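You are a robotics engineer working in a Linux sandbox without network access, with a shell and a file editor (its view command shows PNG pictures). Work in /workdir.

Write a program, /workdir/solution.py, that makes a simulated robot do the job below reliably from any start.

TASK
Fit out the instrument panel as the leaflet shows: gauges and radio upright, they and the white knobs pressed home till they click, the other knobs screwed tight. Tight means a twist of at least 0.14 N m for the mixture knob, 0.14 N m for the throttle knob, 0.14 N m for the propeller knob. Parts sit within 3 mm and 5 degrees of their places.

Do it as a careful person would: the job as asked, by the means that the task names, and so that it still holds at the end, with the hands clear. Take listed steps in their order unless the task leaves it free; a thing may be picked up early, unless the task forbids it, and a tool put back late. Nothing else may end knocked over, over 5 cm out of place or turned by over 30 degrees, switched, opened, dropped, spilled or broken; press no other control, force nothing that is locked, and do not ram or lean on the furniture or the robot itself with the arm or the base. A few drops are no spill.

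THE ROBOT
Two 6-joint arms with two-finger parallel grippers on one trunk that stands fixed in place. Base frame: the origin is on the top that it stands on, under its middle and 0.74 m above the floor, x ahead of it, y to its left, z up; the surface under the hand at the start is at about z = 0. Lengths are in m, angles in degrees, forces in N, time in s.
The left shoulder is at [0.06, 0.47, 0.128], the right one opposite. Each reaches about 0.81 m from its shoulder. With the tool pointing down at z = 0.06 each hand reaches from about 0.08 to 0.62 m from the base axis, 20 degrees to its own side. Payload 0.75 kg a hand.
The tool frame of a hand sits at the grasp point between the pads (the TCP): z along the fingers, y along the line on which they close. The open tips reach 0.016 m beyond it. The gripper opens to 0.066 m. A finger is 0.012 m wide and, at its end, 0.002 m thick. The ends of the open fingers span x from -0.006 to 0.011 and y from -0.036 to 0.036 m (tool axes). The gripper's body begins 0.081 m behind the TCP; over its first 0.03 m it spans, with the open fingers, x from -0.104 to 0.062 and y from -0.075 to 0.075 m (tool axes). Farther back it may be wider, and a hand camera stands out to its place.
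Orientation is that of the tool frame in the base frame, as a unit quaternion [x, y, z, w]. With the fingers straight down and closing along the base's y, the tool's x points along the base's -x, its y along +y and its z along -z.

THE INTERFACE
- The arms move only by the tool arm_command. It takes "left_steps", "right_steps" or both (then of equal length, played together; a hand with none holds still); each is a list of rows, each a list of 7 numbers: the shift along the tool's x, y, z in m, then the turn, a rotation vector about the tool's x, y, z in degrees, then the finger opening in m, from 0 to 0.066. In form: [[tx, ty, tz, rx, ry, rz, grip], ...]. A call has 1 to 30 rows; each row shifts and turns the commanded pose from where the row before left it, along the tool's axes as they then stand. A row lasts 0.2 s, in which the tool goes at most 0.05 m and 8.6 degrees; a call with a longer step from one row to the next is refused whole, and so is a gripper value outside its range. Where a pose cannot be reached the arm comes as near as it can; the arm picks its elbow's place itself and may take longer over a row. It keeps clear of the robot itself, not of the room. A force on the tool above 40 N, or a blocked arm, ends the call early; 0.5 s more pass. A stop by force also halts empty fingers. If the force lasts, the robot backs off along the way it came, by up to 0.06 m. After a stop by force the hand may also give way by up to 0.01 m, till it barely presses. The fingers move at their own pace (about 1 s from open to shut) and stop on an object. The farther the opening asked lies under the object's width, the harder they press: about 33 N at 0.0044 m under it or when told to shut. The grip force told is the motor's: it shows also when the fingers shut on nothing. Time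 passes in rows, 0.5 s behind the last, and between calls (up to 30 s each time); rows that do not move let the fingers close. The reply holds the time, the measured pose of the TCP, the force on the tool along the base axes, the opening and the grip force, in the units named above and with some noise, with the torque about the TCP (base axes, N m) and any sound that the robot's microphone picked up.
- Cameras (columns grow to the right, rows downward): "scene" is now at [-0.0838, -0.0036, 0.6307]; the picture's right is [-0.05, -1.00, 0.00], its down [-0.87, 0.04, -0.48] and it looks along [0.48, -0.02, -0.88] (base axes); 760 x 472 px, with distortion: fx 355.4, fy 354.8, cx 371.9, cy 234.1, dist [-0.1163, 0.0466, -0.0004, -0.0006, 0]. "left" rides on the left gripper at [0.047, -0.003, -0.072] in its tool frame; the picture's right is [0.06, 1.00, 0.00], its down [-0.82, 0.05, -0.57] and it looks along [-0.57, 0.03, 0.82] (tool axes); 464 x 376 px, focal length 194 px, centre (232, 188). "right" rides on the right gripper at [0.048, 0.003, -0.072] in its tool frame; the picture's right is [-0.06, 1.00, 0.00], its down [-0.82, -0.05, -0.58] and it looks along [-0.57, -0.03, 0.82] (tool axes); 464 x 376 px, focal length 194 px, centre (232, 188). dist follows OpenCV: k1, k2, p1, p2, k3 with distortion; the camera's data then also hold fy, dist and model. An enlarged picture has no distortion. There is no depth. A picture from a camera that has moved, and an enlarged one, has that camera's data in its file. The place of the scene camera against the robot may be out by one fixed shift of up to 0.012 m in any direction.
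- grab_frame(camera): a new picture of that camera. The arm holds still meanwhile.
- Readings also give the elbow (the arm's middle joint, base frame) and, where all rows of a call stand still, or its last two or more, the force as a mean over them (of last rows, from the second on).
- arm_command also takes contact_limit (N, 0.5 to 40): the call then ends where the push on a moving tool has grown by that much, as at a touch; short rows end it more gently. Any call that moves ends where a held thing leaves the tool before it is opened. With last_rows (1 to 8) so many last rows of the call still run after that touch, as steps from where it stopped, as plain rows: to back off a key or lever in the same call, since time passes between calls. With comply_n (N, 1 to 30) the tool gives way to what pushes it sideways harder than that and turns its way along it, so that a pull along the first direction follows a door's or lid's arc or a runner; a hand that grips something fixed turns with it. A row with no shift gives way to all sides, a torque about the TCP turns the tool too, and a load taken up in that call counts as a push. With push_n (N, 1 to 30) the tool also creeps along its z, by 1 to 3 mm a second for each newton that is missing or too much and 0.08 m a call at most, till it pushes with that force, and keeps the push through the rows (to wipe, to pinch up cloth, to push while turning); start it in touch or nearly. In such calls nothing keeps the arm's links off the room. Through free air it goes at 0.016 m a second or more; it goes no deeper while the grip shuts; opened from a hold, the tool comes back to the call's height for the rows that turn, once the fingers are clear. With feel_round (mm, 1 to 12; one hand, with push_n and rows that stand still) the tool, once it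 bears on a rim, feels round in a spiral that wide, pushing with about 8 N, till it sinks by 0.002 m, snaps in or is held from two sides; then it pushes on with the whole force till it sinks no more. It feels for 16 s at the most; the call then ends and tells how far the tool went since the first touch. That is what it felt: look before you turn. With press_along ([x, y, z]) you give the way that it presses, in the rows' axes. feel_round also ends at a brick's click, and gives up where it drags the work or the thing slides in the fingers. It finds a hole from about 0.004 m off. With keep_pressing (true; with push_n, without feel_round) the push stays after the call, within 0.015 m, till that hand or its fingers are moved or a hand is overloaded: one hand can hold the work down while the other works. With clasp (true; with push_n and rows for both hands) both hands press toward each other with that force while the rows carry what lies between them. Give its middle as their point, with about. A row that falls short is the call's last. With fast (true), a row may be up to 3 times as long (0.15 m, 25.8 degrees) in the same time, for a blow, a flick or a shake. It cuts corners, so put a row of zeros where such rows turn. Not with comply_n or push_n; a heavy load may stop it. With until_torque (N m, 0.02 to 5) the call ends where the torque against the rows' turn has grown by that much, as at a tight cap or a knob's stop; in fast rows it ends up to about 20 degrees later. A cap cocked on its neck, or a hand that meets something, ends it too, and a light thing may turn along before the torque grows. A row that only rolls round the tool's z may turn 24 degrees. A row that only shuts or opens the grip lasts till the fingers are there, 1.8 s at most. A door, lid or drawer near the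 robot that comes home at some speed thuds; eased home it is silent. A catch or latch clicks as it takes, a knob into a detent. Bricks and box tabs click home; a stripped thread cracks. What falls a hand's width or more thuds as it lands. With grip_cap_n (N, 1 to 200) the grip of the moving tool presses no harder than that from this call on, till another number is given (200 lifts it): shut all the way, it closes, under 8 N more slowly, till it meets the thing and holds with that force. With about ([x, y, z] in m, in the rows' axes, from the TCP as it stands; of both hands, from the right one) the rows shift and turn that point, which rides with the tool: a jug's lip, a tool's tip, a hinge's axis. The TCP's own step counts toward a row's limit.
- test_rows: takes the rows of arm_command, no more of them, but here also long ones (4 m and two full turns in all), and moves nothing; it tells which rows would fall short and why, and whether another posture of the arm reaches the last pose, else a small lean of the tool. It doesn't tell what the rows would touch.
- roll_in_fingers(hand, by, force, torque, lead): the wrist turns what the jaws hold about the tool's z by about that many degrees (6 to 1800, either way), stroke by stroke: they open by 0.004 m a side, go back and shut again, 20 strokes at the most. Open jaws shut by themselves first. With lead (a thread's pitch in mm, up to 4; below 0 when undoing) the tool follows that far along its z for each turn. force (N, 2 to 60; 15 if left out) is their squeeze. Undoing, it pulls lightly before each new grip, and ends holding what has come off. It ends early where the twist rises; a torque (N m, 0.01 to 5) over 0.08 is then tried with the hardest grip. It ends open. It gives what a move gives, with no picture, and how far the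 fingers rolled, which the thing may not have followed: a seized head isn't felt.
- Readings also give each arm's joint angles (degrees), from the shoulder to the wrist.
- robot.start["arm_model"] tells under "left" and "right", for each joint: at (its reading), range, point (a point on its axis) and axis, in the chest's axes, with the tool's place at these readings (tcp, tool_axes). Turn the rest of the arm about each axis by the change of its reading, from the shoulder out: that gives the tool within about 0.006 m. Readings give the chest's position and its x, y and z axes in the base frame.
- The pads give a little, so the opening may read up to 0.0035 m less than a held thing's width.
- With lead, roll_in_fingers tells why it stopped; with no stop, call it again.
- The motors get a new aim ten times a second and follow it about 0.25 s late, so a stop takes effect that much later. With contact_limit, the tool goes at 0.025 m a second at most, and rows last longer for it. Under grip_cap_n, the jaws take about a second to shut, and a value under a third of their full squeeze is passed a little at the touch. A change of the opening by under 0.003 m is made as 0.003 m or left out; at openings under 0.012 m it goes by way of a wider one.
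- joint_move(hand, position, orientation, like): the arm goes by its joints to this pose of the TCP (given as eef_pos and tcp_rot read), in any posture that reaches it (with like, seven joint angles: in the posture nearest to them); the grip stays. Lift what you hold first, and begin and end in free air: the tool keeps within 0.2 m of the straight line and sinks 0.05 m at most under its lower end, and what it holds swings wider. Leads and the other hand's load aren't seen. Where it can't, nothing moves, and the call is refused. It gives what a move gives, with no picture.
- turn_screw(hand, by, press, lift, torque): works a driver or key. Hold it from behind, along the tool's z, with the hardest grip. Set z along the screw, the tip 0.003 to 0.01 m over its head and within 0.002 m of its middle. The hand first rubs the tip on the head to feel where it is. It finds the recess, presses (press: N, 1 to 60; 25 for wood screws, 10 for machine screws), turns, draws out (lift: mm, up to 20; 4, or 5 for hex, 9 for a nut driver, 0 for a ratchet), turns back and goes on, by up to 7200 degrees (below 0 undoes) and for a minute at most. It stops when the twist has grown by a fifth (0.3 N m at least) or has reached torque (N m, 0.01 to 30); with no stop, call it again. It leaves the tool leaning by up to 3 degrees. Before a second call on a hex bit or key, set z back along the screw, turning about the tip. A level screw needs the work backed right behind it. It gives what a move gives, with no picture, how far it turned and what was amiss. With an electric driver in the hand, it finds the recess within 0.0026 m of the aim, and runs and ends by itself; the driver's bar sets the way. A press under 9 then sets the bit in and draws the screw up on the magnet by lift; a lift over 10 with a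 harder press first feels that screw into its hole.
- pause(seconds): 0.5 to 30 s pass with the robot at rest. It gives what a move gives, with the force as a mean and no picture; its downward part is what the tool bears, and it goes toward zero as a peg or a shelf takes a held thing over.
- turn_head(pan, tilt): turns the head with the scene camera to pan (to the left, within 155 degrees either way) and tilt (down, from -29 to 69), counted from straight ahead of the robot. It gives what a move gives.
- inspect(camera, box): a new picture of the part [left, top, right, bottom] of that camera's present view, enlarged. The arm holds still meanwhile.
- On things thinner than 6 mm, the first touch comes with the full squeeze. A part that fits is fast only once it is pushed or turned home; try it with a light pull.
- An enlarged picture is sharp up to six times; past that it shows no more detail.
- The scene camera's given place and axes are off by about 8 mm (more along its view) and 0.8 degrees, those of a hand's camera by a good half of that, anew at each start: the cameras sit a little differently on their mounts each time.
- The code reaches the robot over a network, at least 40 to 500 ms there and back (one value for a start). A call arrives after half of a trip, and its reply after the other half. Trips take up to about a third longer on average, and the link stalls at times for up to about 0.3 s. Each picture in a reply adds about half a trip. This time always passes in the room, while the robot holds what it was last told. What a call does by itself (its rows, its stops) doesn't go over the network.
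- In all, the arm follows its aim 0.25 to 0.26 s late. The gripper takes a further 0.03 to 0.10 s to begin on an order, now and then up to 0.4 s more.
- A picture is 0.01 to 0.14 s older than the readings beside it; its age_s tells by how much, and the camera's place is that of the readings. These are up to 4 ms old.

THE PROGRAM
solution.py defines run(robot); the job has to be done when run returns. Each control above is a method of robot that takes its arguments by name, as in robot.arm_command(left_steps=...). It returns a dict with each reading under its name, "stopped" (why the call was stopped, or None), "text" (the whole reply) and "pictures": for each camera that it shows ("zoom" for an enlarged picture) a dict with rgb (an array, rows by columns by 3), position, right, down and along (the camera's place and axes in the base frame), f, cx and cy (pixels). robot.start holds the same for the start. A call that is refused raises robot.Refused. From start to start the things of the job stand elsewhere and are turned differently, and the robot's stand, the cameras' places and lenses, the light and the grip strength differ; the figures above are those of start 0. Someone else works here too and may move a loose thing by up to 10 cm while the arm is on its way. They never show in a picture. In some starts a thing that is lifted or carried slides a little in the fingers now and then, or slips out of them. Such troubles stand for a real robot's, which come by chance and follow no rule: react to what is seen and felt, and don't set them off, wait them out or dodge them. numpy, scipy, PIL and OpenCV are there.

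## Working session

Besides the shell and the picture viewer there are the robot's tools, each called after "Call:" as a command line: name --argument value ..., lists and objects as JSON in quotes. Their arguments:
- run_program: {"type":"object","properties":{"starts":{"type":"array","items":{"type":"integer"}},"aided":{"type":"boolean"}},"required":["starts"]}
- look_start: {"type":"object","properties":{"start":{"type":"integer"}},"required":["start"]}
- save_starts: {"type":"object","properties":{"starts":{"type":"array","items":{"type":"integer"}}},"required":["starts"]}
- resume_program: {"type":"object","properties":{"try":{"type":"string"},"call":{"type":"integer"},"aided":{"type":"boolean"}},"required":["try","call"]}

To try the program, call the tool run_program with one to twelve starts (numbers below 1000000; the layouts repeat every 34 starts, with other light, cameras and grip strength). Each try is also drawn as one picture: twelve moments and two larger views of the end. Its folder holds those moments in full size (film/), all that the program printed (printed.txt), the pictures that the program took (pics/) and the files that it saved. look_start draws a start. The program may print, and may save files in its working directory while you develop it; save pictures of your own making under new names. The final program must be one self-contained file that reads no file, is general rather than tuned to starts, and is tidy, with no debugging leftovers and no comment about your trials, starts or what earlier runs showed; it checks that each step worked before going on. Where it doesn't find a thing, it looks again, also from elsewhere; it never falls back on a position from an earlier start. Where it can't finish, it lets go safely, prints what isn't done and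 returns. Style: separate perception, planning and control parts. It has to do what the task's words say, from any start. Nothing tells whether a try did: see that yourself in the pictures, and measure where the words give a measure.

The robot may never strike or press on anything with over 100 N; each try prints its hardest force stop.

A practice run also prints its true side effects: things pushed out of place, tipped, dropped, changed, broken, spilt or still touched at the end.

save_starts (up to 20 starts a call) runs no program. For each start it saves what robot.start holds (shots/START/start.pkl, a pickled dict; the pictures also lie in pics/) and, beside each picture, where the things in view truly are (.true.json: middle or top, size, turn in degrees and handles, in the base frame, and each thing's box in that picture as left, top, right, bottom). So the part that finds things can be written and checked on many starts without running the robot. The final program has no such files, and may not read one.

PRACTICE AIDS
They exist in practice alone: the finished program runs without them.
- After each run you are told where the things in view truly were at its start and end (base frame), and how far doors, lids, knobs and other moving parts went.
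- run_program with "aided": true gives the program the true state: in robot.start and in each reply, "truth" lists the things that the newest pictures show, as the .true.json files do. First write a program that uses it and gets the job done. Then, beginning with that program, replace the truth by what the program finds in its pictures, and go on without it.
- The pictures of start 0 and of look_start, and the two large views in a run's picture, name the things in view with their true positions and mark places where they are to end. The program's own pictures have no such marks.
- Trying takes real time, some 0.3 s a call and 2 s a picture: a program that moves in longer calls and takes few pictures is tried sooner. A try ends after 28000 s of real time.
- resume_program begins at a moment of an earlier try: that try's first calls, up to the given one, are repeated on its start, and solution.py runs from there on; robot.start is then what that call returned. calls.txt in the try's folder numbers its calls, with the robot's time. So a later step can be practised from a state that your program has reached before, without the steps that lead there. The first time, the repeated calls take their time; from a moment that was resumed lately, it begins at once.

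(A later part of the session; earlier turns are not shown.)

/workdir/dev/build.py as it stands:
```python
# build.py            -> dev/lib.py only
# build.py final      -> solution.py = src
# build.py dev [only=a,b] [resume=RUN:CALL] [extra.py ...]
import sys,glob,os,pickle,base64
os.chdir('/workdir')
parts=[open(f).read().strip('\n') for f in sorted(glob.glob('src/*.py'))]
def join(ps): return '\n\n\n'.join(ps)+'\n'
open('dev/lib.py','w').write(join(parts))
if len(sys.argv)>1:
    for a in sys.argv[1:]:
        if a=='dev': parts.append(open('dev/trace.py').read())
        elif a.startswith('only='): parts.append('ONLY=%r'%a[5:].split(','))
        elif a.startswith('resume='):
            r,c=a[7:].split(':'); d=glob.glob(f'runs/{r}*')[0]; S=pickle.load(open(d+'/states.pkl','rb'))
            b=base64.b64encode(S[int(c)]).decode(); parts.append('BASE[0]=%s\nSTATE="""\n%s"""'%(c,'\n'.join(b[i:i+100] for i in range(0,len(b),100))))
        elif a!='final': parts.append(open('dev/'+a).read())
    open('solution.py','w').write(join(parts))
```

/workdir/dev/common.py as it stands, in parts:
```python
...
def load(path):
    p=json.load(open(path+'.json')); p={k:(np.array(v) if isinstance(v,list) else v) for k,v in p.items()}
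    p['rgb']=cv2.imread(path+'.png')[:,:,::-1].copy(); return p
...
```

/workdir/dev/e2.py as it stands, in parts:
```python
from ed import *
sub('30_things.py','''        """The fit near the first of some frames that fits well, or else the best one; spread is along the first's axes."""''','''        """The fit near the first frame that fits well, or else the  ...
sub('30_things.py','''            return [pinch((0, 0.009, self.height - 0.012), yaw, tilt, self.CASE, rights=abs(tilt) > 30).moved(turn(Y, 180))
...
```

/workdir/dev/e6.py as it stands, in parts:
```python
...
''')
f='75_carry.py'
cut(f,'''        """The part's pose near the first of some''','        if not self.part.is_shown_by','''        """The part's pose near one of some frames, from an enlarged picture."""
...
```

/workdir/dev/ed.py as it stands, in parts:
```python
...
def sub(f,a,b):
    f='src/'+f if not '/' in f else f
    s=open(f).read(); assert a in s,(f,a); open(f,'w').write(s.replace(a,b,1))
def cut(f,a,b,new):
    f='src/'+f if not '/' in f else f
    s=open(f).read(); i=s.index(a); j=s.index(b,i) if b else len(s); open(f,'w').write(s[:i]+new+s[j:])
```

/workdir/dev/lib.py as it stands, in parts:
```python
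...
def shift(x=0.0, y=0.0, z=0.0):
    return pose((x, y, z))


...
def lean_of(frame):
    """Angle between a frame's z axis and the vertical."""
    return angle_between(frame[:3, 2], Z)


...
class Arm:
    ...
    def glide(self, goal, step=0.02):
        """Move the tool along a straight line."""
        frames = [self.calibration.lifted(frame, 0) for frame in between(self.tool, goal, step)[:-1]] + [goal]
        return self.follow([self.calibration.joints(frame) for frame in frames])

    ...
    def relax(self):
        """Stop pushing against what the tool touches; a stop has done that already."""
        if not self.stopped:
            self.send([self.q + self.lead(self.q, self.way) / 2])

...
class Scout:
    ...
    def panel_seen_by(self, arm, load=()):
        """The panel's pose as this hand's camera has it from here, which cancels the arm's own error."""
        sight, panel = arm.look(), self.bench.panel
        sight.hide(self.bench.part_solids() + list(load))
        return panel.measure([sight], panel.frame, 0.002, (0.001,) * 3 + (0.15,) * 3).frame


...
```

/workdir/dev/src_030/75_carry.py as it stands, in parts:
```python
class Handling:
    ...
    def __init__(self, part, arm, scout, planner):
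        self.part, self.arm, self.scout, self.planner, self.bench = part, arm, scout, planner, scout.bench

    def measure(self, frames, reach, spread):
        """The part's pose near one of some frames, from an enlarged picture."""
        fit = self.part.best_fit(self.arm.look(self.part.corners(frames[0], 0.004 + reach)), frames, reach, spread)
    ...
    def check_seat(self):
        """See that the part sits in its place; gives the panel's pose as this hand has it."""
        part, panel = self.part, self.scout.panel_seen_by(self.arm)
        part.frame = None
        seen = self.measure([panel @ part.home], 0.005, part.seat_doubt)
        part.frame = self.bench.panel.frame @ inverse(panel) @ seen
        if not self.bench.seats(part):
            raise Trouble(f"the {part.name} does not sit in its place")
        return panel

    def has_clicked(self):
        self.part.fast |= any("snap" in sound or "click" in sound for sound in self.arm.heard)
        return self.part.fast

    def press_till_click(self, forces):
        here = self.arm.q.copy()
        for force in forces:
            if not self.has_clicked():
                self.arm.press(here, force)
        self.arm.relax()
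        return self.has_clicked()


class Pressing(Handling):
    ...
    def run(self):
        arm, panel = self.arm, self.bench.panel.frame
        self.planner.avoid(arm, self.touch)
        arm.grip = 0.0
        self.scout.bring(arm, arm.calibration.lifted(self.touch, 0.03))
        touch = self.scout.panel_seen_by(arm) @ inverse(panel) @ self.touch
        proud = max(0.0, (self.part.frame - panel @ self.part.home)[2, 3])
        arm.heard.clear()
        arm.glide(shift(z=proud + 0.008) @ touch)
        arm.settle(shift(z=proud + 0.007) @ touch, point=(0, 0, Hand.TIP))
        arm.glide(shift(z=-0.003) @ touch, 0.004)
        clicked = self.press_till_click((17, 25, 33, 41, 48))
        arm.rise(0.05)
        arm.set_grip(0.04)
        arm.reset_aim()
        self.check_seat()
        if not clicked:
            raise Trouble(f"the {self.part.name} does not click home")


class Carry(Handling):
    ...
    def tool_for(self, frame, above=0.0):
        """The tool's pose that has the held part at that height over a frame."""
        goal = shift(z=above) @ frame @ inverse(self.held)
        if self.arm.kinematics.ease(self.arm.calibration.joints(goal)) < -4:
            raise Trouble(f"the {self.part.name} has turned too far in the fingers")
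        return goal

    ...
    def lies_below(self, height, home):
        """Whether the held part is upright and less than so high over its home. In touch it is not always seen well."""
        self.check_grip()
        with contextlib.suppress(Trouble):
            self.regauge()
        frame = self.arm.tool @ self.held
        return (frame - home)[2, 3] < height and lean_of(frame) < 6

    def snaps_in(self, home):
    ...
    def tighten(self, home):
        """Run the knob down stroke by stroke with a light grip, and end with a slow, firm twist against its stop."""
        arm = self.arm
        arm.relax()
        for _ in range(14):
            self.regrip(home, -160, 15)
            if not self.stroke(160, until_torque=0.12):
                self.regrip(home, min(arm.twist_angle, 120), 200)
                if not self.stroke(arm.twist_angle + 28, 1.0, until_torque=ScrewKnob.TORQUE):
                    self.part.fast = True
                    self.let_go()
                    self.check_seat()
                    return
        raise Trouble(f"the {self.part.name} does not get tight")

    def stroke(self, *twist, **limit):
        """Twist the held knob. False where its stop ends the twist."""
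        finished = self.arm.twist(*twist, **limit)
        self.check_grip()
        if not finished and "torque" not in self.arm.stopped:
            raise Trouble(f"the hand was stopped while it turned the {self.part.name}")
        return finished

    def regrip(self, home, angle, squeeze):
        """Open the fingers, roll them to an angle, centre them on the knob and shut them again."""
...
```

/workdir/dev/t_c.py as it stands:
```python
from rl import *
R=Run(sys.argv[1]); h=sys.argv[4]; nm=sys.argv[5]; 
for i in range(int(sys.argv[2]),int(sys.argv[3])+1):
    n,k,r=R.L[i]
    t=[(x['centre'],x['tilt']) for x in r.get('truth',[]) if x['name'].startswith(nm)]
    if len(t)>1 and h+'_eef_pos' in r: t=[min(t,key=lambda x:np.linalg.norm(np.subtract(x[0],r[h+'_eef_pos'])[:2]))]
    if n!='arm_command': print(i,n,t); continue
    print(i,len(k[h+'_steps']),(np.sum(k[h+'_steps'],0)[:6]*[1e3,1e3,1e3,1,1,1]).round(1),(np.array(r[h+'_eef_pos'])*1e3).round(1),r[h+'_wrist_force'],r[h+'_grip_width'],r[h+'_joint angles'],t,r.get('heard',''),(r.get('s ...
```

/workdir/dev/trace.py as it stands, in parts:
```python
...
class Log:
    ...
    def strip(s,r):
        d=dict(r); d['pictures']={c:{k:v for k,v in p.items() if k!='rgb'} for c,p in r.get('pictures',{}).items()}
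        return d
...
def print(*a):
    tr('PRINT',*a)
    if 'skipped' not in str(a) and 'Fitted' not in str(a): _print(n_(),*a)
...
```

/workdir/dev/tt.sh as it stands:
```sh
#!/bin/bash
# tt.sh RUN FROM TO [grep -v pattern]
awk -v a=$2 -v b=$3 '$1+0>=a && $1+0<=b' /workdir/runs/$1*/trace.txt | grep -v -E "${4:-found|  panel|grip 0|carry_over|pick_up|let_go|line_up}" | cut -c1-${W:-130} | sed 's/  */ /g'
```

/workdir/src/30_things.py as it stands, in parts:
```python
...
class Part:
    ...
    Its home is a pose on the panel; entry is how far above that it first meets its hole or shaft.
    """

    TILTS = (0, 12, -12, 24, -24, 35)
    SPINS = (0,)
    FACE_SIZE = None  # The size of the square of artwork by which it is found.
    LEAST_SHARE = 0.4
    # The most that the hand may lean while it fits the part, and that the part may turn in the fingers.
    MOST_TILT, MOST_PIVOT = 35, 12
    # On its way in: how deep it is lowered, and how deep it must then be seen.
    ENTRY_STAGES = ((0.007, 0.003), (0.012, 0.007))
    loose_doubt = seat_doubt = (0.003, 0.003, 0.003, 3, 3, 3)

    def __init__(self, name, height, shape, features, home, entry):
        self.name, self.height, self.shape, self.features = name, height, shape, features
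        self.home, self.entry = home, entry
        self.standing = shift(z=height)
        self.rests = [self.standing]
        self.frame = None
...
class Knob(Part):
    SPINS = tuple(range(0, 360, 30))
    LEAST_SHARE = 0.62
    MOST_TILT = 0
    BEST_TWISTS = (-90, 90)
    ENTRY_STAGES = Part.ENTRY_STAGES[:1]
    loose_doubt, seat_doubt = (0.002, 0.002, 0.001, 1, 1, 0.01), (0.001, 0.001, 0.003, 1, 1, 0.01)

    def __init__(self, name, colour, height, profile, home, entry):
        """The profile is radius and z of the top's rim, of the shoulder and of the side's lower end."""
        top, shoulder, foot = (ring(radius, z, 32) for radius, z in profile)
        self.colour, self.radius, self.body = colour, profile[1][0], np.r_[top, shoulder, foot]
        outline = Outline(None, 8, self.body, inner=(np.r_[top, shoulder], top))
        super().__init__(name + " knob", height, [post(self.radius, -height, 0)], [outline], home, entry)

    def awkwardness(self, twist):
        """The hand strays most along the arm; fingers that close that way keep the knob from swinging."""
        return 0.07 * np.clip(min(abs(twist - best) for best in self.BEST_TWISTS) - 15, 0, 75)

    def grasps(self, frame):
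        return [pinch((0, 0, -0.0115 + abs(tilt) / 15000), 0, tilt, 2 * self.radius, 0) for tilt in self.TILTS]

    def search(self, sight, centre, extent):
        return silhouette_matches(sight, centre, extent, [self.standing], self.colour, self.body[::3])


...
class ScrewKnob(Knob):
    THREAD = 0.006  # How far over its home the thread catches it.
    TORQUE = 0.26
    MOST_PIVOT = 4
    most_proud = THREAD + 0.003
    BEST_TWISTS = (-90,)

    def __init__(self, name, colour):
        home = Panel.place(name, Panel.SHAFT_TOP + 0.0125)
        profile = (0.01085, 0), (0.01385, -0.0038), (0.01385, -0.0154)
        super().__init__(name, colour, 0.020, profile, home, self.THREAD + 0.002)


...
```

```bash
cd /workdir/dev; python3 t_c.py 034_start120 100 107 left "horizon" | grep -v -E "inspect|grab"; grep -h -E "^ *[0-9]+ +! " ../runs/0{29,31,34}*/trace.txt | awk '{print $3}' | sort | uniq -c; grep -l " pop" ../runs/0*/trace.txt; cat > t_kn.py <<'E'
from rl import *
import re
rows=[]
for d in sorted(glob.glob('/workdir/runs/029*')+glob.glob('/workdir/runs/031*')+glob.glob('/workdir/runs/034*')):
    L=pickle.load(open(d+'/log.pkl','rb')); part=None; last=None
    for l in open(d+'/trace.txt'):
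        w=l.split()
        if len(w)<2: continue
        if w[1]=='PART': part=w[2]
        if w[1]=='over': last=(int(w[0]),[float(x) for x in re.findall(r'-?[\d.]+',l.split('home')[1])])
        if w[1]=='press' and w[2]=='10' and part in('volume','tuning'):
            c=int(w[0]); h='left' if 'left_steps' in L[c][1] else 'right'
            z=lambda c:L[c][2][h+'_eef_pos'][2]*1e3
            prev=[i for i in range(c-1,c-6,-1) if L[i][0]=='arm_command']
            if prev[0]>last[0]: rows.append((round(z(prev[0])-z(prev[1]),1),last[1][2],os.path.basename(d),c))
print(len(rows),sorted(r[0] for r in rows)); print([r for r in rows if r[0]>3])
E
python3 t_kn.py
```

```text
100 4 [-6.5  2.5  9.6  0.4 -0.1  0.9] [366.7 -96.5  95.4] [9.5, -12.4, 4.8] 0.0529 [55.6, 42.8, 0.0, 57.1, 25.2, 51.5, 138.7] [([0.365, -0.108, 0.064], 1)]  
103 4 [-18.5  -0.9  26.4  -0.3   0.1  -0.4] [368.1 -97.3  72.3] [7.9, -5.7, 13.3] 0.0529 [55.5, 44.3, 0.0, 58.9, 26.8, 48.7, 136.7] [([0.366, -0.108, 0.042], 0)]  
104 1 [-29.3  -3.6  12.4  -0.3  -5.7   1.4] [367.7 -96.9  72.3] [3.1, -11.3, 7.9] 0.0529 [55.7, 44.1, 0.0, 59.1, 25.8, 48.6, 137.1] [([0.366, -0.108, 0.041], 1)] snap 
105 1 [ 25.2   2.4 -14.9   0.4   4.5  -1. ] [367.7 -96.9  72.8] [-1.4, 0.7, 6.8] 0.0529 [55.7, 44.1, 0.0, 59.1, 25.9, 48.6, 137.1] [([0.366, -0.108, 0.042], 1)] pop 
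106 2 [0. 0. 0. 0. 0. 0.] [369.7 -95.5  72.4] [-3.2, 6.4, 3.9] 0.0655 [55.5, 44.1, 0.0, 59.0, 26.0, 48.7, 137.1] [([0.366, -0.108, 0.042], 0)]  
107 3 [ 21.1  -1.8 -81.4   1.    1.9   0.7] [365.  -68.5 125.7] [14.0, -21.0, -0.4] 0.0659 [54.2, 36.0, 0.0, 63.1, 25.1, 53.5, 137.3] [([0.366, -0.108, 0.042], 0)]  
    374 None
      2 pop
    323 snap
../runs/029_start36/trace.txt
../runs/030_start20/trace.txt
../runs/034_start120/trace.txt
60 [-3.7, -2.6, -2.4, -2.0, -1.9, -1.9, -1.8, -1.7, -1.6, -1.5, -1.5, -1.5, -1.5, -1.5, -1.4, -1.3, -1.3, -1.1, -1.0, -1.0, -0.9, -0.7, -0.4, -0.4, -0.1, -0.1, -0.1, 0.0, 0.0, 0.1, 0.2, 0.2, 0.2, 0.3, 1.4, 1.4, 1.4, 1.4, 1.6, 2.5, 2.7, 2.8, 3.3, 3.3, 4.1, 4.1, 4.3, 4.7, 5.5, 5.5, 5.7, 6.0, 6.1, 6.3, 7.2, 8.1, 8.5, 8.7, 10.9, 11.0]
[(10.9, 1.1, '029_start34', 433), (8.5, 0.9, '029_start38', 438), (3.3, 1.3, '029_start44', 389), (6.3, 1.1, '029_start44', 447), (7.2, 4.2, '031_start58', 430), (8.1, 0.8, '031_start58', 455), (3.3, 1.1, '031_start58', 475), (5.5, 1.1, '031_start59', 528), (4.7, 1.0, '031_start60', 375), (5.7, 1.3, '031_start63', 450), (6.0, 3.2, '031_start64', 565), (4.3, 0.6, '031_start64', 617), (4.1, 0.9, '031_start67', 560), (5.5, 1.3, '034_start112', 437), (4.1, 1.0, '034_start112', 487), (11.0, 1.1, '034_start116', 428), (8.7, 2.5, '034_start116', 445), (6.1, 1.1, '034_start123', 469)]
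```

```bash
cd /workdir/dev; python3 -c "
from rl import *
import collections
C=collections.Counter()
for d in sorted(glob.glob('/workdir/runs/02[3-9]*')+glob.glob('/workdir/runs/03[0124]*')):
    try: L=pickle.load(open(d+'/log.pkl','rb'))
    except Exception: continue
    for c,(n,k,r) in enumerate(L):
        if 'heard' in r:
            C[n,str(r['heard'])[:60]]+=1
            if 'pop' in str(r['heard']): print(d[14:],c,[l for l in r['text'].split('\n') if 'pop' in l])
print(C.most_common(12))"; for r in 029_start36 030_start20; do grep -B4 -A8 " pop" ../runs/$r/trace.txt | cut -c1-110 | grep -v -E "panel|grip"; done; grep -h "over home" ../runs/0{29,31,34}*/trace.txt | python3 -c "
import sys,re,numpy as np
v=np.array([[float(x) for x in re.findall(r'-?[\d.]+',l.split('home')[1])] for l in sys.stdin]); d=np.hypot(v[:,0],v[:,1]); print(len(v),np.percentile(d,[50,90,99]),np.sort(d)[-25:].round(1))"
```

```text
029_start36 319 ['heard: pop']
030_start20 200 ['heard: pop']
034_start120 105 ['heard: pop']
[(('arm_command', 'snap'), 503), (('arm_command', 'thud'), 20), (('arm_command', 'pop'), 3)]
 316       measure radio 17.7/18.2 (211 194 74.6 y-90 l3.5) moved [-0.4 -0.1 -0.3 -0.0 0.1 -0.1]
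 316       over home [-1.7 -1.9 14.7 1.6 -3.1 0.0]
 318       ! snap None
 318       press 10 [ 2. -8.  8.] (212 197 69.2 y-91 l24.3)
 319       ! pop None
 319     let_go
 320       ! snap None
 322     check_seat
 324       measure radio 18.0/21.0 (213 195 60.0 y-90 l0.3) moved [0.2 0.2 -0.5 -0.3 0.3 0.3]
 324       seat [0.2 0.2 -0.5 -0.3 0.3 0.3]
 324 PRINT Fitted the radio
 196       over home [-0.4 -0.4 23.5 0.5 0.0 0.2]
 198       press 10 [ 7. 11. 19.] (365 -118 67.5 y-90 l0.3)
 199       ! snap None
 199       press 17 [ 3.  5. 20.] (365 -118 66.8 y-90 l0.5)
 200       ! pop None
 200     let_go
 201       ! snap None
 203     check_seat
 205       measure horizon gauge 12.0/12.0 (365 -115 61.9 y-90 l0.6) moved [0.2 -0.2 -0.3 0.3 0.5 -0.1]
 205       seat [0.2 -0.2 -0.3 0.3 0.5 -0.1]
 205 PRINT Fitted the horizon gauge
889 [0.64031242 1.60249031 3.48090747] [ 2.5  2.6  2.6  2.6  2.6  2.6  2.6  2.7  2.7  2.8  2.8  2.9  3.   3.3
  3.3  3.4  4.   4.1  4.2  4.5  4.7  7.   7.5  7.6 13.6]
```

```bash
cd /workdir/dev; W=110 ./tt.sh 034_start123 596 640 'found|XXX|  panel|settle|travel|carry_over|pick_up|line_up' | head -50; python3 - <<'E'
import glob,re,numpy as np
K=[];ev=[]
for d in sorted(glob.glob('/workdir/runs/029*')+glob.glob('/workdir/runs/031*')+glob.glob('/workdir/runs/034*')):
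    part=None
    for l in open(d+'/trace.txt'):
        w=l.split()
        if len(w)<2: continue
        if w[1]=='PART': part=w[2]
        if w[1]=='over' and part in('volume','tuning','mixture','propeller','throttle'):
            v=[float(x) for x in re.findall(r'-?[\d.]+',l.split('home')[1])]; K.append((round(np.hypot(v[0],v[1]),1),v[2],part,d[14:],w[0]))
print(len(K),sorted(K)[-14:])
E
```

```text
 596 grip 0.0387 -> 0.0391
 597 twist -160 -> -159.3 {} (185 -178 100.8 y-126 l2.8)
 600 grip 0 -> 0.027
 601 twist 160 -> 159.1 {'until_torque': 0.12} (182 -180 96.2 y-85 l2.6)
 602 grip 0.0387 -> 0.0384
 603 twist -160 -> -159.5 {} (183 -182 95.4 y-126 l2.6)
 607 grip 0 -> 0.0266
 608 ! None stopped in row 7 (right hand): the torque grew by the amount asked
 608 twist 160 -> -35.8 {'until_torque': 0.12} (191 -195 98.7 y110 l3.4)
 608 give_up
 610 grip 0.0417 -> 0.0422
 611 check_seat
 613 measure mixture knob 11.9/12.0 (183 -181 94.4 y-90 l0.3) moved [0.7 -0.8 -0.2 0.3 0.1 -0.0]
 613 seat [0.7 -0.8 -0.2 0.3 0.1 0.0]
 613 PRINT Trouble: the fingers do not hold the mixture knob
 613 LEG mixture knob right tilt 0 w 0.0277 merit 31 (183 -181 93.8 y60 l0.3) -> (183 -180 94.0 y180 l0.0) h
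 613 return_to_knob
 614 check_seat
 616 measure mixture knob 11.7/12.0 (184 -180 94.4 y-90 l0.2) moved [0.9 0.0 0.3 -0.1 0.2 -0.0]
 616 seat [0.9 0.0 0.3 -0.1 0.2 -0.0]
 617 tighten
 619 grip 0.0387 -> 0.0391
 620 twist -160 -> -159.2 {} (179 -179 97.5 y-128 l0.4)
 622 grip 0 -> 0.027
 623 ! None stopped in row 6 (right hand): the torque grew by the amount asked
 623 twist 160 -> -41.8 {'until_torque': 0.12} (190 -194 98.8 y113 l3.3)
 623 give_up
 624 grip 0.0417 -> 0.0414
 626 grip 0.0417 -> 0.0414
 627 check_seat
 629 measure mixture knob 12.0/12.0 (183 -181 94.4 y-90 l0.3) moved [0.7 -0.9 0.3 0.3 0.1 0.0]
 629 seat [0.7 -0.9 0.3 0.3 0.1 -0.0]
 629 PRINT Trouble: the fingers do not hold the mixture knob
 629 LEG mixture knob right tilt 0 w 0.0277 merit 31 (183 -181 94.3 y90 l0.3) -> (183 -180 94.0 y180 l0.0) h
 629 return_to_knob
 630 check_seat
 632 measure mixture knob 11.7/12.0 (184 -180 94.3 y-90 l0.2) moved [1.0 -0.1 0.1 -0.2 0.1 -0.0]
 632 seat [1.0 -0.1 0.1 -0.2 0.1 0.0]
 633 tighten
 635 grip 0.0387 -> 0.0384
 636 twist -160 -> -159.6 {} (179 -179 93.9 y-128 l0.4)
 638 grip 0 -> 0.027
 639 ! None stopped in row 3 (right hand): the torque grew by the amount asked
 639 twist 160 -> -136.2 {'until_torque': 0.12} (184 -179 99.5 y-152 l1.0)
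 640 grip 0.0387 -> 0.0384
263 [(np.float64(1.5), 8.4, 'volume', '034_start117', '483'), (np.float64(1.6), 8.4, 'volume', '031_start64', '551'), (np.float64(1.7), 4.3, 'throttle', '034_start117', '736'), (np.float64(1.9), 16.6, 'throttle', '031_start59', '769'), (np.float64(2.0), 9.4, 'tuning', '031_start60', '441'), (np.float64(2.2), 18.8, 'propeller', '031_start35', '687'), (np.float64(2.3), 8.7, 'volume', '031_start59', '488'), (np.float64(2.4), 19.5, 'propeller', '029_start51', '598'), (np.float64(3.3), 3.5, 'tuning', '034_start116', '449'), (np.float64(3.4), 17.9, 'throttle', '031_start35', '760'), (np.float64(4.1), 16.7, 'throttle', '031_start59', '751'), (np.float64(4.2), 20.9, 'mixture', '034_start114', '458'), (np.float64(4.7), 19.2, 'mixture', '034_start115', '548'), (np.float64(7.5), 19.8, 'throttle', '031_start61', '730')]
```

```bash
cd /workdir/dev; python3 - <<'E'
import glob,re,collections
C=collections.Counter(); T=collections.Counter()
for d in sorted(glob.glob('/workdir/runs/029*')+glob.glob('/workdir/runs/03[124]*')):
    n=None; s=''
    for l in open(d+'/trace.txt'):
        w=l.split()
        if len(w)<2: continue
        if w[1]=='tighten': s=''
        if w[1]=='twist' and '0.12}' in l: s+='o' if float(w[4])>150 else 's'
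        if w[1]=='twist' and '0.26}' in l: s+='F'
        if w[1] in('let_go','give_up') and s: C[s+('!' if w[1]=='give_up' else '')]+=1; s=''
        if 'Trouble' in l: T[re.sub(r'the \w+ (gauge|knob)',r'\1',l.split('Trouble: ')[1].strip())]+=1
print(C.most_common()); print(T.most_common())
E
W=110 ./tt.sh 034_start117 225 265 'found|XXX|  panel|settle|carry_over|pick_up|line_up|grip' | head -40
```

```text
[('ooooosF', 42), ('ooooooF', 36), ('oooooosF', 35), ('oooooosFsFsF', 3), ('oooooosFsF', 3), ('oooooos!', 1), ('s!', 1), ('sFsF', 1)]
[('gauge is not where the hand expects it', 18), ('the fingers do not get round gauge', 6), ('the fingers do not hold gauge', 6), ('gauge has swung in the fingers', 4), ('no hand can take knob', 4), ('knob is not where the hand expects it', 3), ('the fingers do not hold knob', 3), ('the radio is not where the hand expects it', 2), ('the left arm was stopped on its way', 2), ('gauge lies otherwise than it seemed', 1), ('knob has swung in the fingers', 1), ('the right arm was stopped on its way', 1), ('the fingers do not hold the radio', 1), ('the radio has turned too far in the fingers', 1)]
 229 measure heading gauge 10.0/10.0 (289 95 96.5 y-90 l0.5) moved [0.4 -0.1 -0.2 0.1 -0.0 -0.1]
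 229 snaps_in
 229 drops_in
 231 measure heading gauge 10.0/10.0 (289 93 93.1 y-90 l1.1) moved [-0.3 -0.2 0.1 -0.1 -0.0 -0.1]
 231 over home [0.6 -1.7 30.7 -1.0 -0.5 -0.2]
 232 ! None stopped in row 3 (left hand): it sank and bears again, or is held from two sides
 232 felt [-0.002, 0.0075, -0.0075]
 233 measure heading gauge 10.0/10.0 (288 102 87.0 y-90 l15.4) moved [0.3 0.9 1.6 -14.0 0.4 -0.4]
 233 over home [-1.1 6.9 24.6 -15.4 -1.4 0.7]
 235 measure heading gauge 10.0/10.0 (288 100 111.1 y-90 l17.1) moved [0.3 -0.4 0.4 -0.7 0.0 -0.2]
 235 give_up
 236 put_aside
 239 travel left (125 80 97.6 y0 l15.3) [-0.8 1.6 0.1 0.1 -0.2 -0.0]
 241 let_go
 244 PRINT Trouble: the heading gauge has swung in the fingers
 244 look_round
 245 travel left (270 500 300.0 y0 l0.0) [0.9 -1.6 -0.5 0.0 0.3 -0.1]
 247 travel right (125 53 206.2 y-120 l20.0) [-0.2 5.9 1.5 0.9 -1.7 2.7]
 248 askew heading gauge (121 78 42.5 y0 l1.6) truth ([0.119, 0.075, 0.021], 0.0, 0)
 248 LEG heading gauge left tilt 0 w 0.054 merit 27 (121 78 42.5 y0 l1.6) -> (289 95 62.5 y-90 l0.0) home
 252 travel right (270 -500 300.0 y0 l0.0) [-1.9 -1.5 -3.5 -0.7 0.5 -0.4]
 253 travel left (117 78 111.5 y-180 l1.6) [1.1 0.4 0.1 -0.2 -0.0 0.2]
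 254 measure heading gauge 12.0/12.0 (120 78 41.9 y-0 l1.5) moved [-0.8 0.7 -0.6 0.1 0.1 -0.5]
 256 measure heading gauge 0.0/12.0 (120 78 41.9 y-0 l1.5) moved [0.0 0.0 0.0 0.0 0.0 0.0]
 256 give_up
 261 PRINT Trouble: the heading gauge is not where the hand expects it
 261 look_round
 262 travel left (270 500 300.0 y0 l0.0) [0.6 0.6 -1.3 0.0 0.2 -0.1]
 264 travel right (101 55 206.2 y-120 l20.0) [-0.6 5.3 1.4 1.1 -1.6 2.8]
 265 askew heading gauge (135 130 41.6 y1 l24.5) truth ([0.134, 0.127, 0.021], 3.0, 0)
 265 LEG heading gauge left tilt 0 w 0.054 merit 27 (135 130 41.6 y1 l24.5) -> (289 95 62.5 y-90 l0.0) home
```

```bash
cd /workdir/dev; grep -n "has_clicked\|press_till_click\|lies_below\|snaps_in" trace.py | cut -c1-160; cat > e3.py <<'E'
from ed import *
sub('75_carry.py','''planner, scout.bench

    def measure''','''planner, scout.bench
        arm.heard.clear()

    def measure''')
sub('75_carry.py','''        part, panel = self.part, self.scout.panel_seen_by(self.arm)
        part.frame = None
''','''        part, panel = self.part, self.scout.panel_seen_by(self.arm)
        part.frame, part.fast = None, self.has_clicked()
''')
cut('75_carry.py','    def has_clicked','    def press_till_click','''    def has_clicked(self):
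        """Whether the part is fast, going by the last sound from it; a part that has snapped in may pop out again."""
        sounds = [sound for sound in self.arm.heard if any(word in sound for word in ("snap", "click", "pop"))]
        return "pop" not in sounds[-1] if sounds else self.part.fast

''')
sub('75_carry.py','''        self.arm.relax()
        return self.has_clicked()
''','''        self.arm.relax()
''')
sub('75_carry.py','''        clicked = self.press_till_click((17, 25, 33, 41, 48))''','''        self.press_till_click((17, 25, 33, 41, 48))''')
sub('75_carry.py','''        if not clicked:
''','''        if not self.part.fast:
''')
sub('75_carry.py','''        arm.heard.clear()
        arm.glide(shift(z=proud''','''        arm.glide(shift(z=proud''')
sub('75_carry.py','''        if not self.has_clicked():
            self.arm.glide(self.tool_for(home, -0.001), 0.006)
        return self.press_till_click((10, 17, 24)) or self.lies_below(self.part.most_proud, home)
''','''        # A knob is all but home by now, and a glide is too coarse for what is left.
        if not self.has_clicked() and not isinstance(self.part, Knob):
            self.arm.glide(self.tool_for(home, -0.001), 0.006)
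        self.press_till_click((10, 17, 24))
        return self.has_clicked() or self.lies_below(self.part.most_proud, home)
''')
sub('75_carry.py','''        """Whether the held part is upright and less than so high over its home. In touch it is not always seen well."""''',
'''        """Whether the held part is in line with its home and less than so high. In touch it is not always seen well."""''')
sub('75_carry.py','''        return (frame - home)[2, 3] < height and lean_of(frame) < 6
''','''        off = (frame - home)[:3, 3]
        return off[2] < height and np.linalg.norm(off[:2]) < self.part.MOST_ASIDE and lean_of(frame) < 6
''')
sub('30_things.py','''    MOST_TILT, MOST_PIVOT = 35, 12
''','''    MOST_TILT, MOST_PIVOT = 35, 12
    MOST_ASIDE = 0.006  # How far aside its face can seem to be while it is in its hole or on its shaft.
''')
sub('30_things.py','''    MOST_TILT = 0
''','''    MOST_TILT, MOST_PIVOT, MOST_ASIDE = 0, 4, 0.0022
''')
sub('30_things.py','''    MOST_PIVOT = 4
''','')
sub('75_carry.py','''        for _ in range(14):
            self.regrip(home, -160, 15)
            if not self.stroke(160, until_torque=0.12):''','''        for count in range(14):
            self.regrip(home, -160, 15)
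            if not self.stroke(160, until_torque=0.12) or count >= ScrewKnob.STROKES:''')
sub('30_things.py','''    TORQUE = 0.26
''','''    STROKES = 7  # So many strokes run it down; a light grip that turns on after that is slipping.
    TORQUE = 0.26
''')
E
python3 e3.py; python3 build.py; grep -n "heard" ../src/*.py | cut -c1-150; awk 'length>120 {print FILENAME": "FNR": "length}' ../src/*.py | grep -v 90_sheet
```

```text
79:for _n in [n for n,v in vars(Carry).items() if callable(v) and not n.startswith('_') and n not in('run','measure','regauge','check_grip','tool_for','has_clic
81:wrap(Carry,'lies_below',after=lambda s,r,h,home: tr('      over home',dw(s.arm.tool@s.held,home)))
../src/60_arm.py:21:        self.heard = []
../src/60_arm.py:36:        self.heard += [str(reply["heard"])] if "heard" in reply else []
../src/75_carry.py:6:        arm.heard.clear()
../src/75_carry.py:27:        sounds = [sound for sound in self.arm.heard if any(word in sound for word in ("snap", "click", "pop"))]
../src/75_carry.py:175:        self.arm.heard.clear()
```

```bash
cd /workdir/dev; python3 build.py dev; ls /workdir; wc -l /workdir/solution.py; cat e3.py | head -120
```

```text
__pycache__
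dev
pics
runs
shots
solution.py
src
start0
tmp
2506 /workdir/solution.py
from ed import *
sub('75_carry.py','''planner, scout.bench

    def measure''','''planner, scout.bench
        arm.heard.clear()

    def measure''')
sub('75_carry.py','''        part, panel = self.part, self.scout.panel_seen_by(self.arm)
        part.frame = None
''','''        part, panel = self.part, self.scout.panel_seen_by(self.arm)
        part.frame, part.fast = None, self.has_clicked()
''')
cut('75_carry.py','    def has_clicked','    def press_till_click','''    def has_clicked(self):
        """Whether the part is fast, going by the last sound from it; a part that has snapped in may pop out again."""
        sounds = [sound for sound in self.arm.heard if any(word in sound for word in ("snap", "click", "pop"))]
        return "pop" not in sounds[-1] if sounds else self.part.fast

''')
sub('75_carry.py','''        self.arm.relax()
        return self.has_clicked()
''','''        self.arm.relax()
''')
sub('75_carry.py','''        clicked = self.press_till_click((17, 25, 33, 41, 48))''','''        self.press_till_click((17, 25, 33, 41, 48))''')
sub('75_carry.py','''        if not clicked:
''','''        if not self.part.fast:
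''')
sub('75_carry.py','''        arm.heard.clear()
        arm.glide(shift(z=proud''','''        arm.glide(shift(z=proud''')
sub('75_carry.py','''        if not self.has_clicked():
            self.arm.glide(self.tool_for(home, -0.001), 0.006)
        return self.press_till_click((10, 17, 24)) or self.lies_below(self.part.most_proud, home)
''','''        # A knob is all but home by now, and a glide is too coarse for what is left.
        if not self.has_clicked() and not isinstance(self.part, Knob):
            self.arm.glide(self.tool_for(home, -0.001), 0.006)
        self.press_till_click((10, 17, 24))
        return self.has_clicked() or self.lies_below(self.part.most_proud, home)
''')
sub('75_carry.py','''        """Whether the held part is upright and less than so high over its home. In touch it is not always seen well."""''',
'''        """Whether the held part is in line with its home and less than so high. In touch it is not always seen well."""''')
sub('75_carry.py','''        return (frame - home)[2, 3] < height and lean_of(frame) < 6
''','''        off = (frame - home)[:3, 3]
        return off[2] < height and np.linalg.norm(off[:2]) < self.part.MOST_ASIDE and lean_of(frame) < 6
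''')
sub('30_things.py','''    MOST_TILT, MOST_PIVOT = 35, 12
''','''    MOST_TILT, MOST_PIVOT = 35, 12
    MOST_ASIDE = 0.006  # How far aside its face can seem to be while it is in its hole or on its shaft.
''')
sub('30_things.py','''    MOST_TILT = 0
''','''    MOST_TILT, MOST_PIVOT, MOST_ASIDE = 0, 4, 0.0022
''')
sub('30_things.py','''    MOST_PIVOT = 4
''','')
sub('75_carry.py','''        for _ in range(14):
            self.regrip(home, -160, 15)
            if not self.stroke(160, until_torque=0.12):''','''        for count in range(14):
            self.regrip(home, -160, 15)
            if not self.stroke(160, until_torque=0.12) or count >= ScrewKnob.STROKES:''')
sub('30_things.py','''    TORQUE = 0.26
''','''    STROKES = 7  # So many strokes run it down; a light grip that turns on after that is slipping.
    TORQUE = 0.26
''')
```

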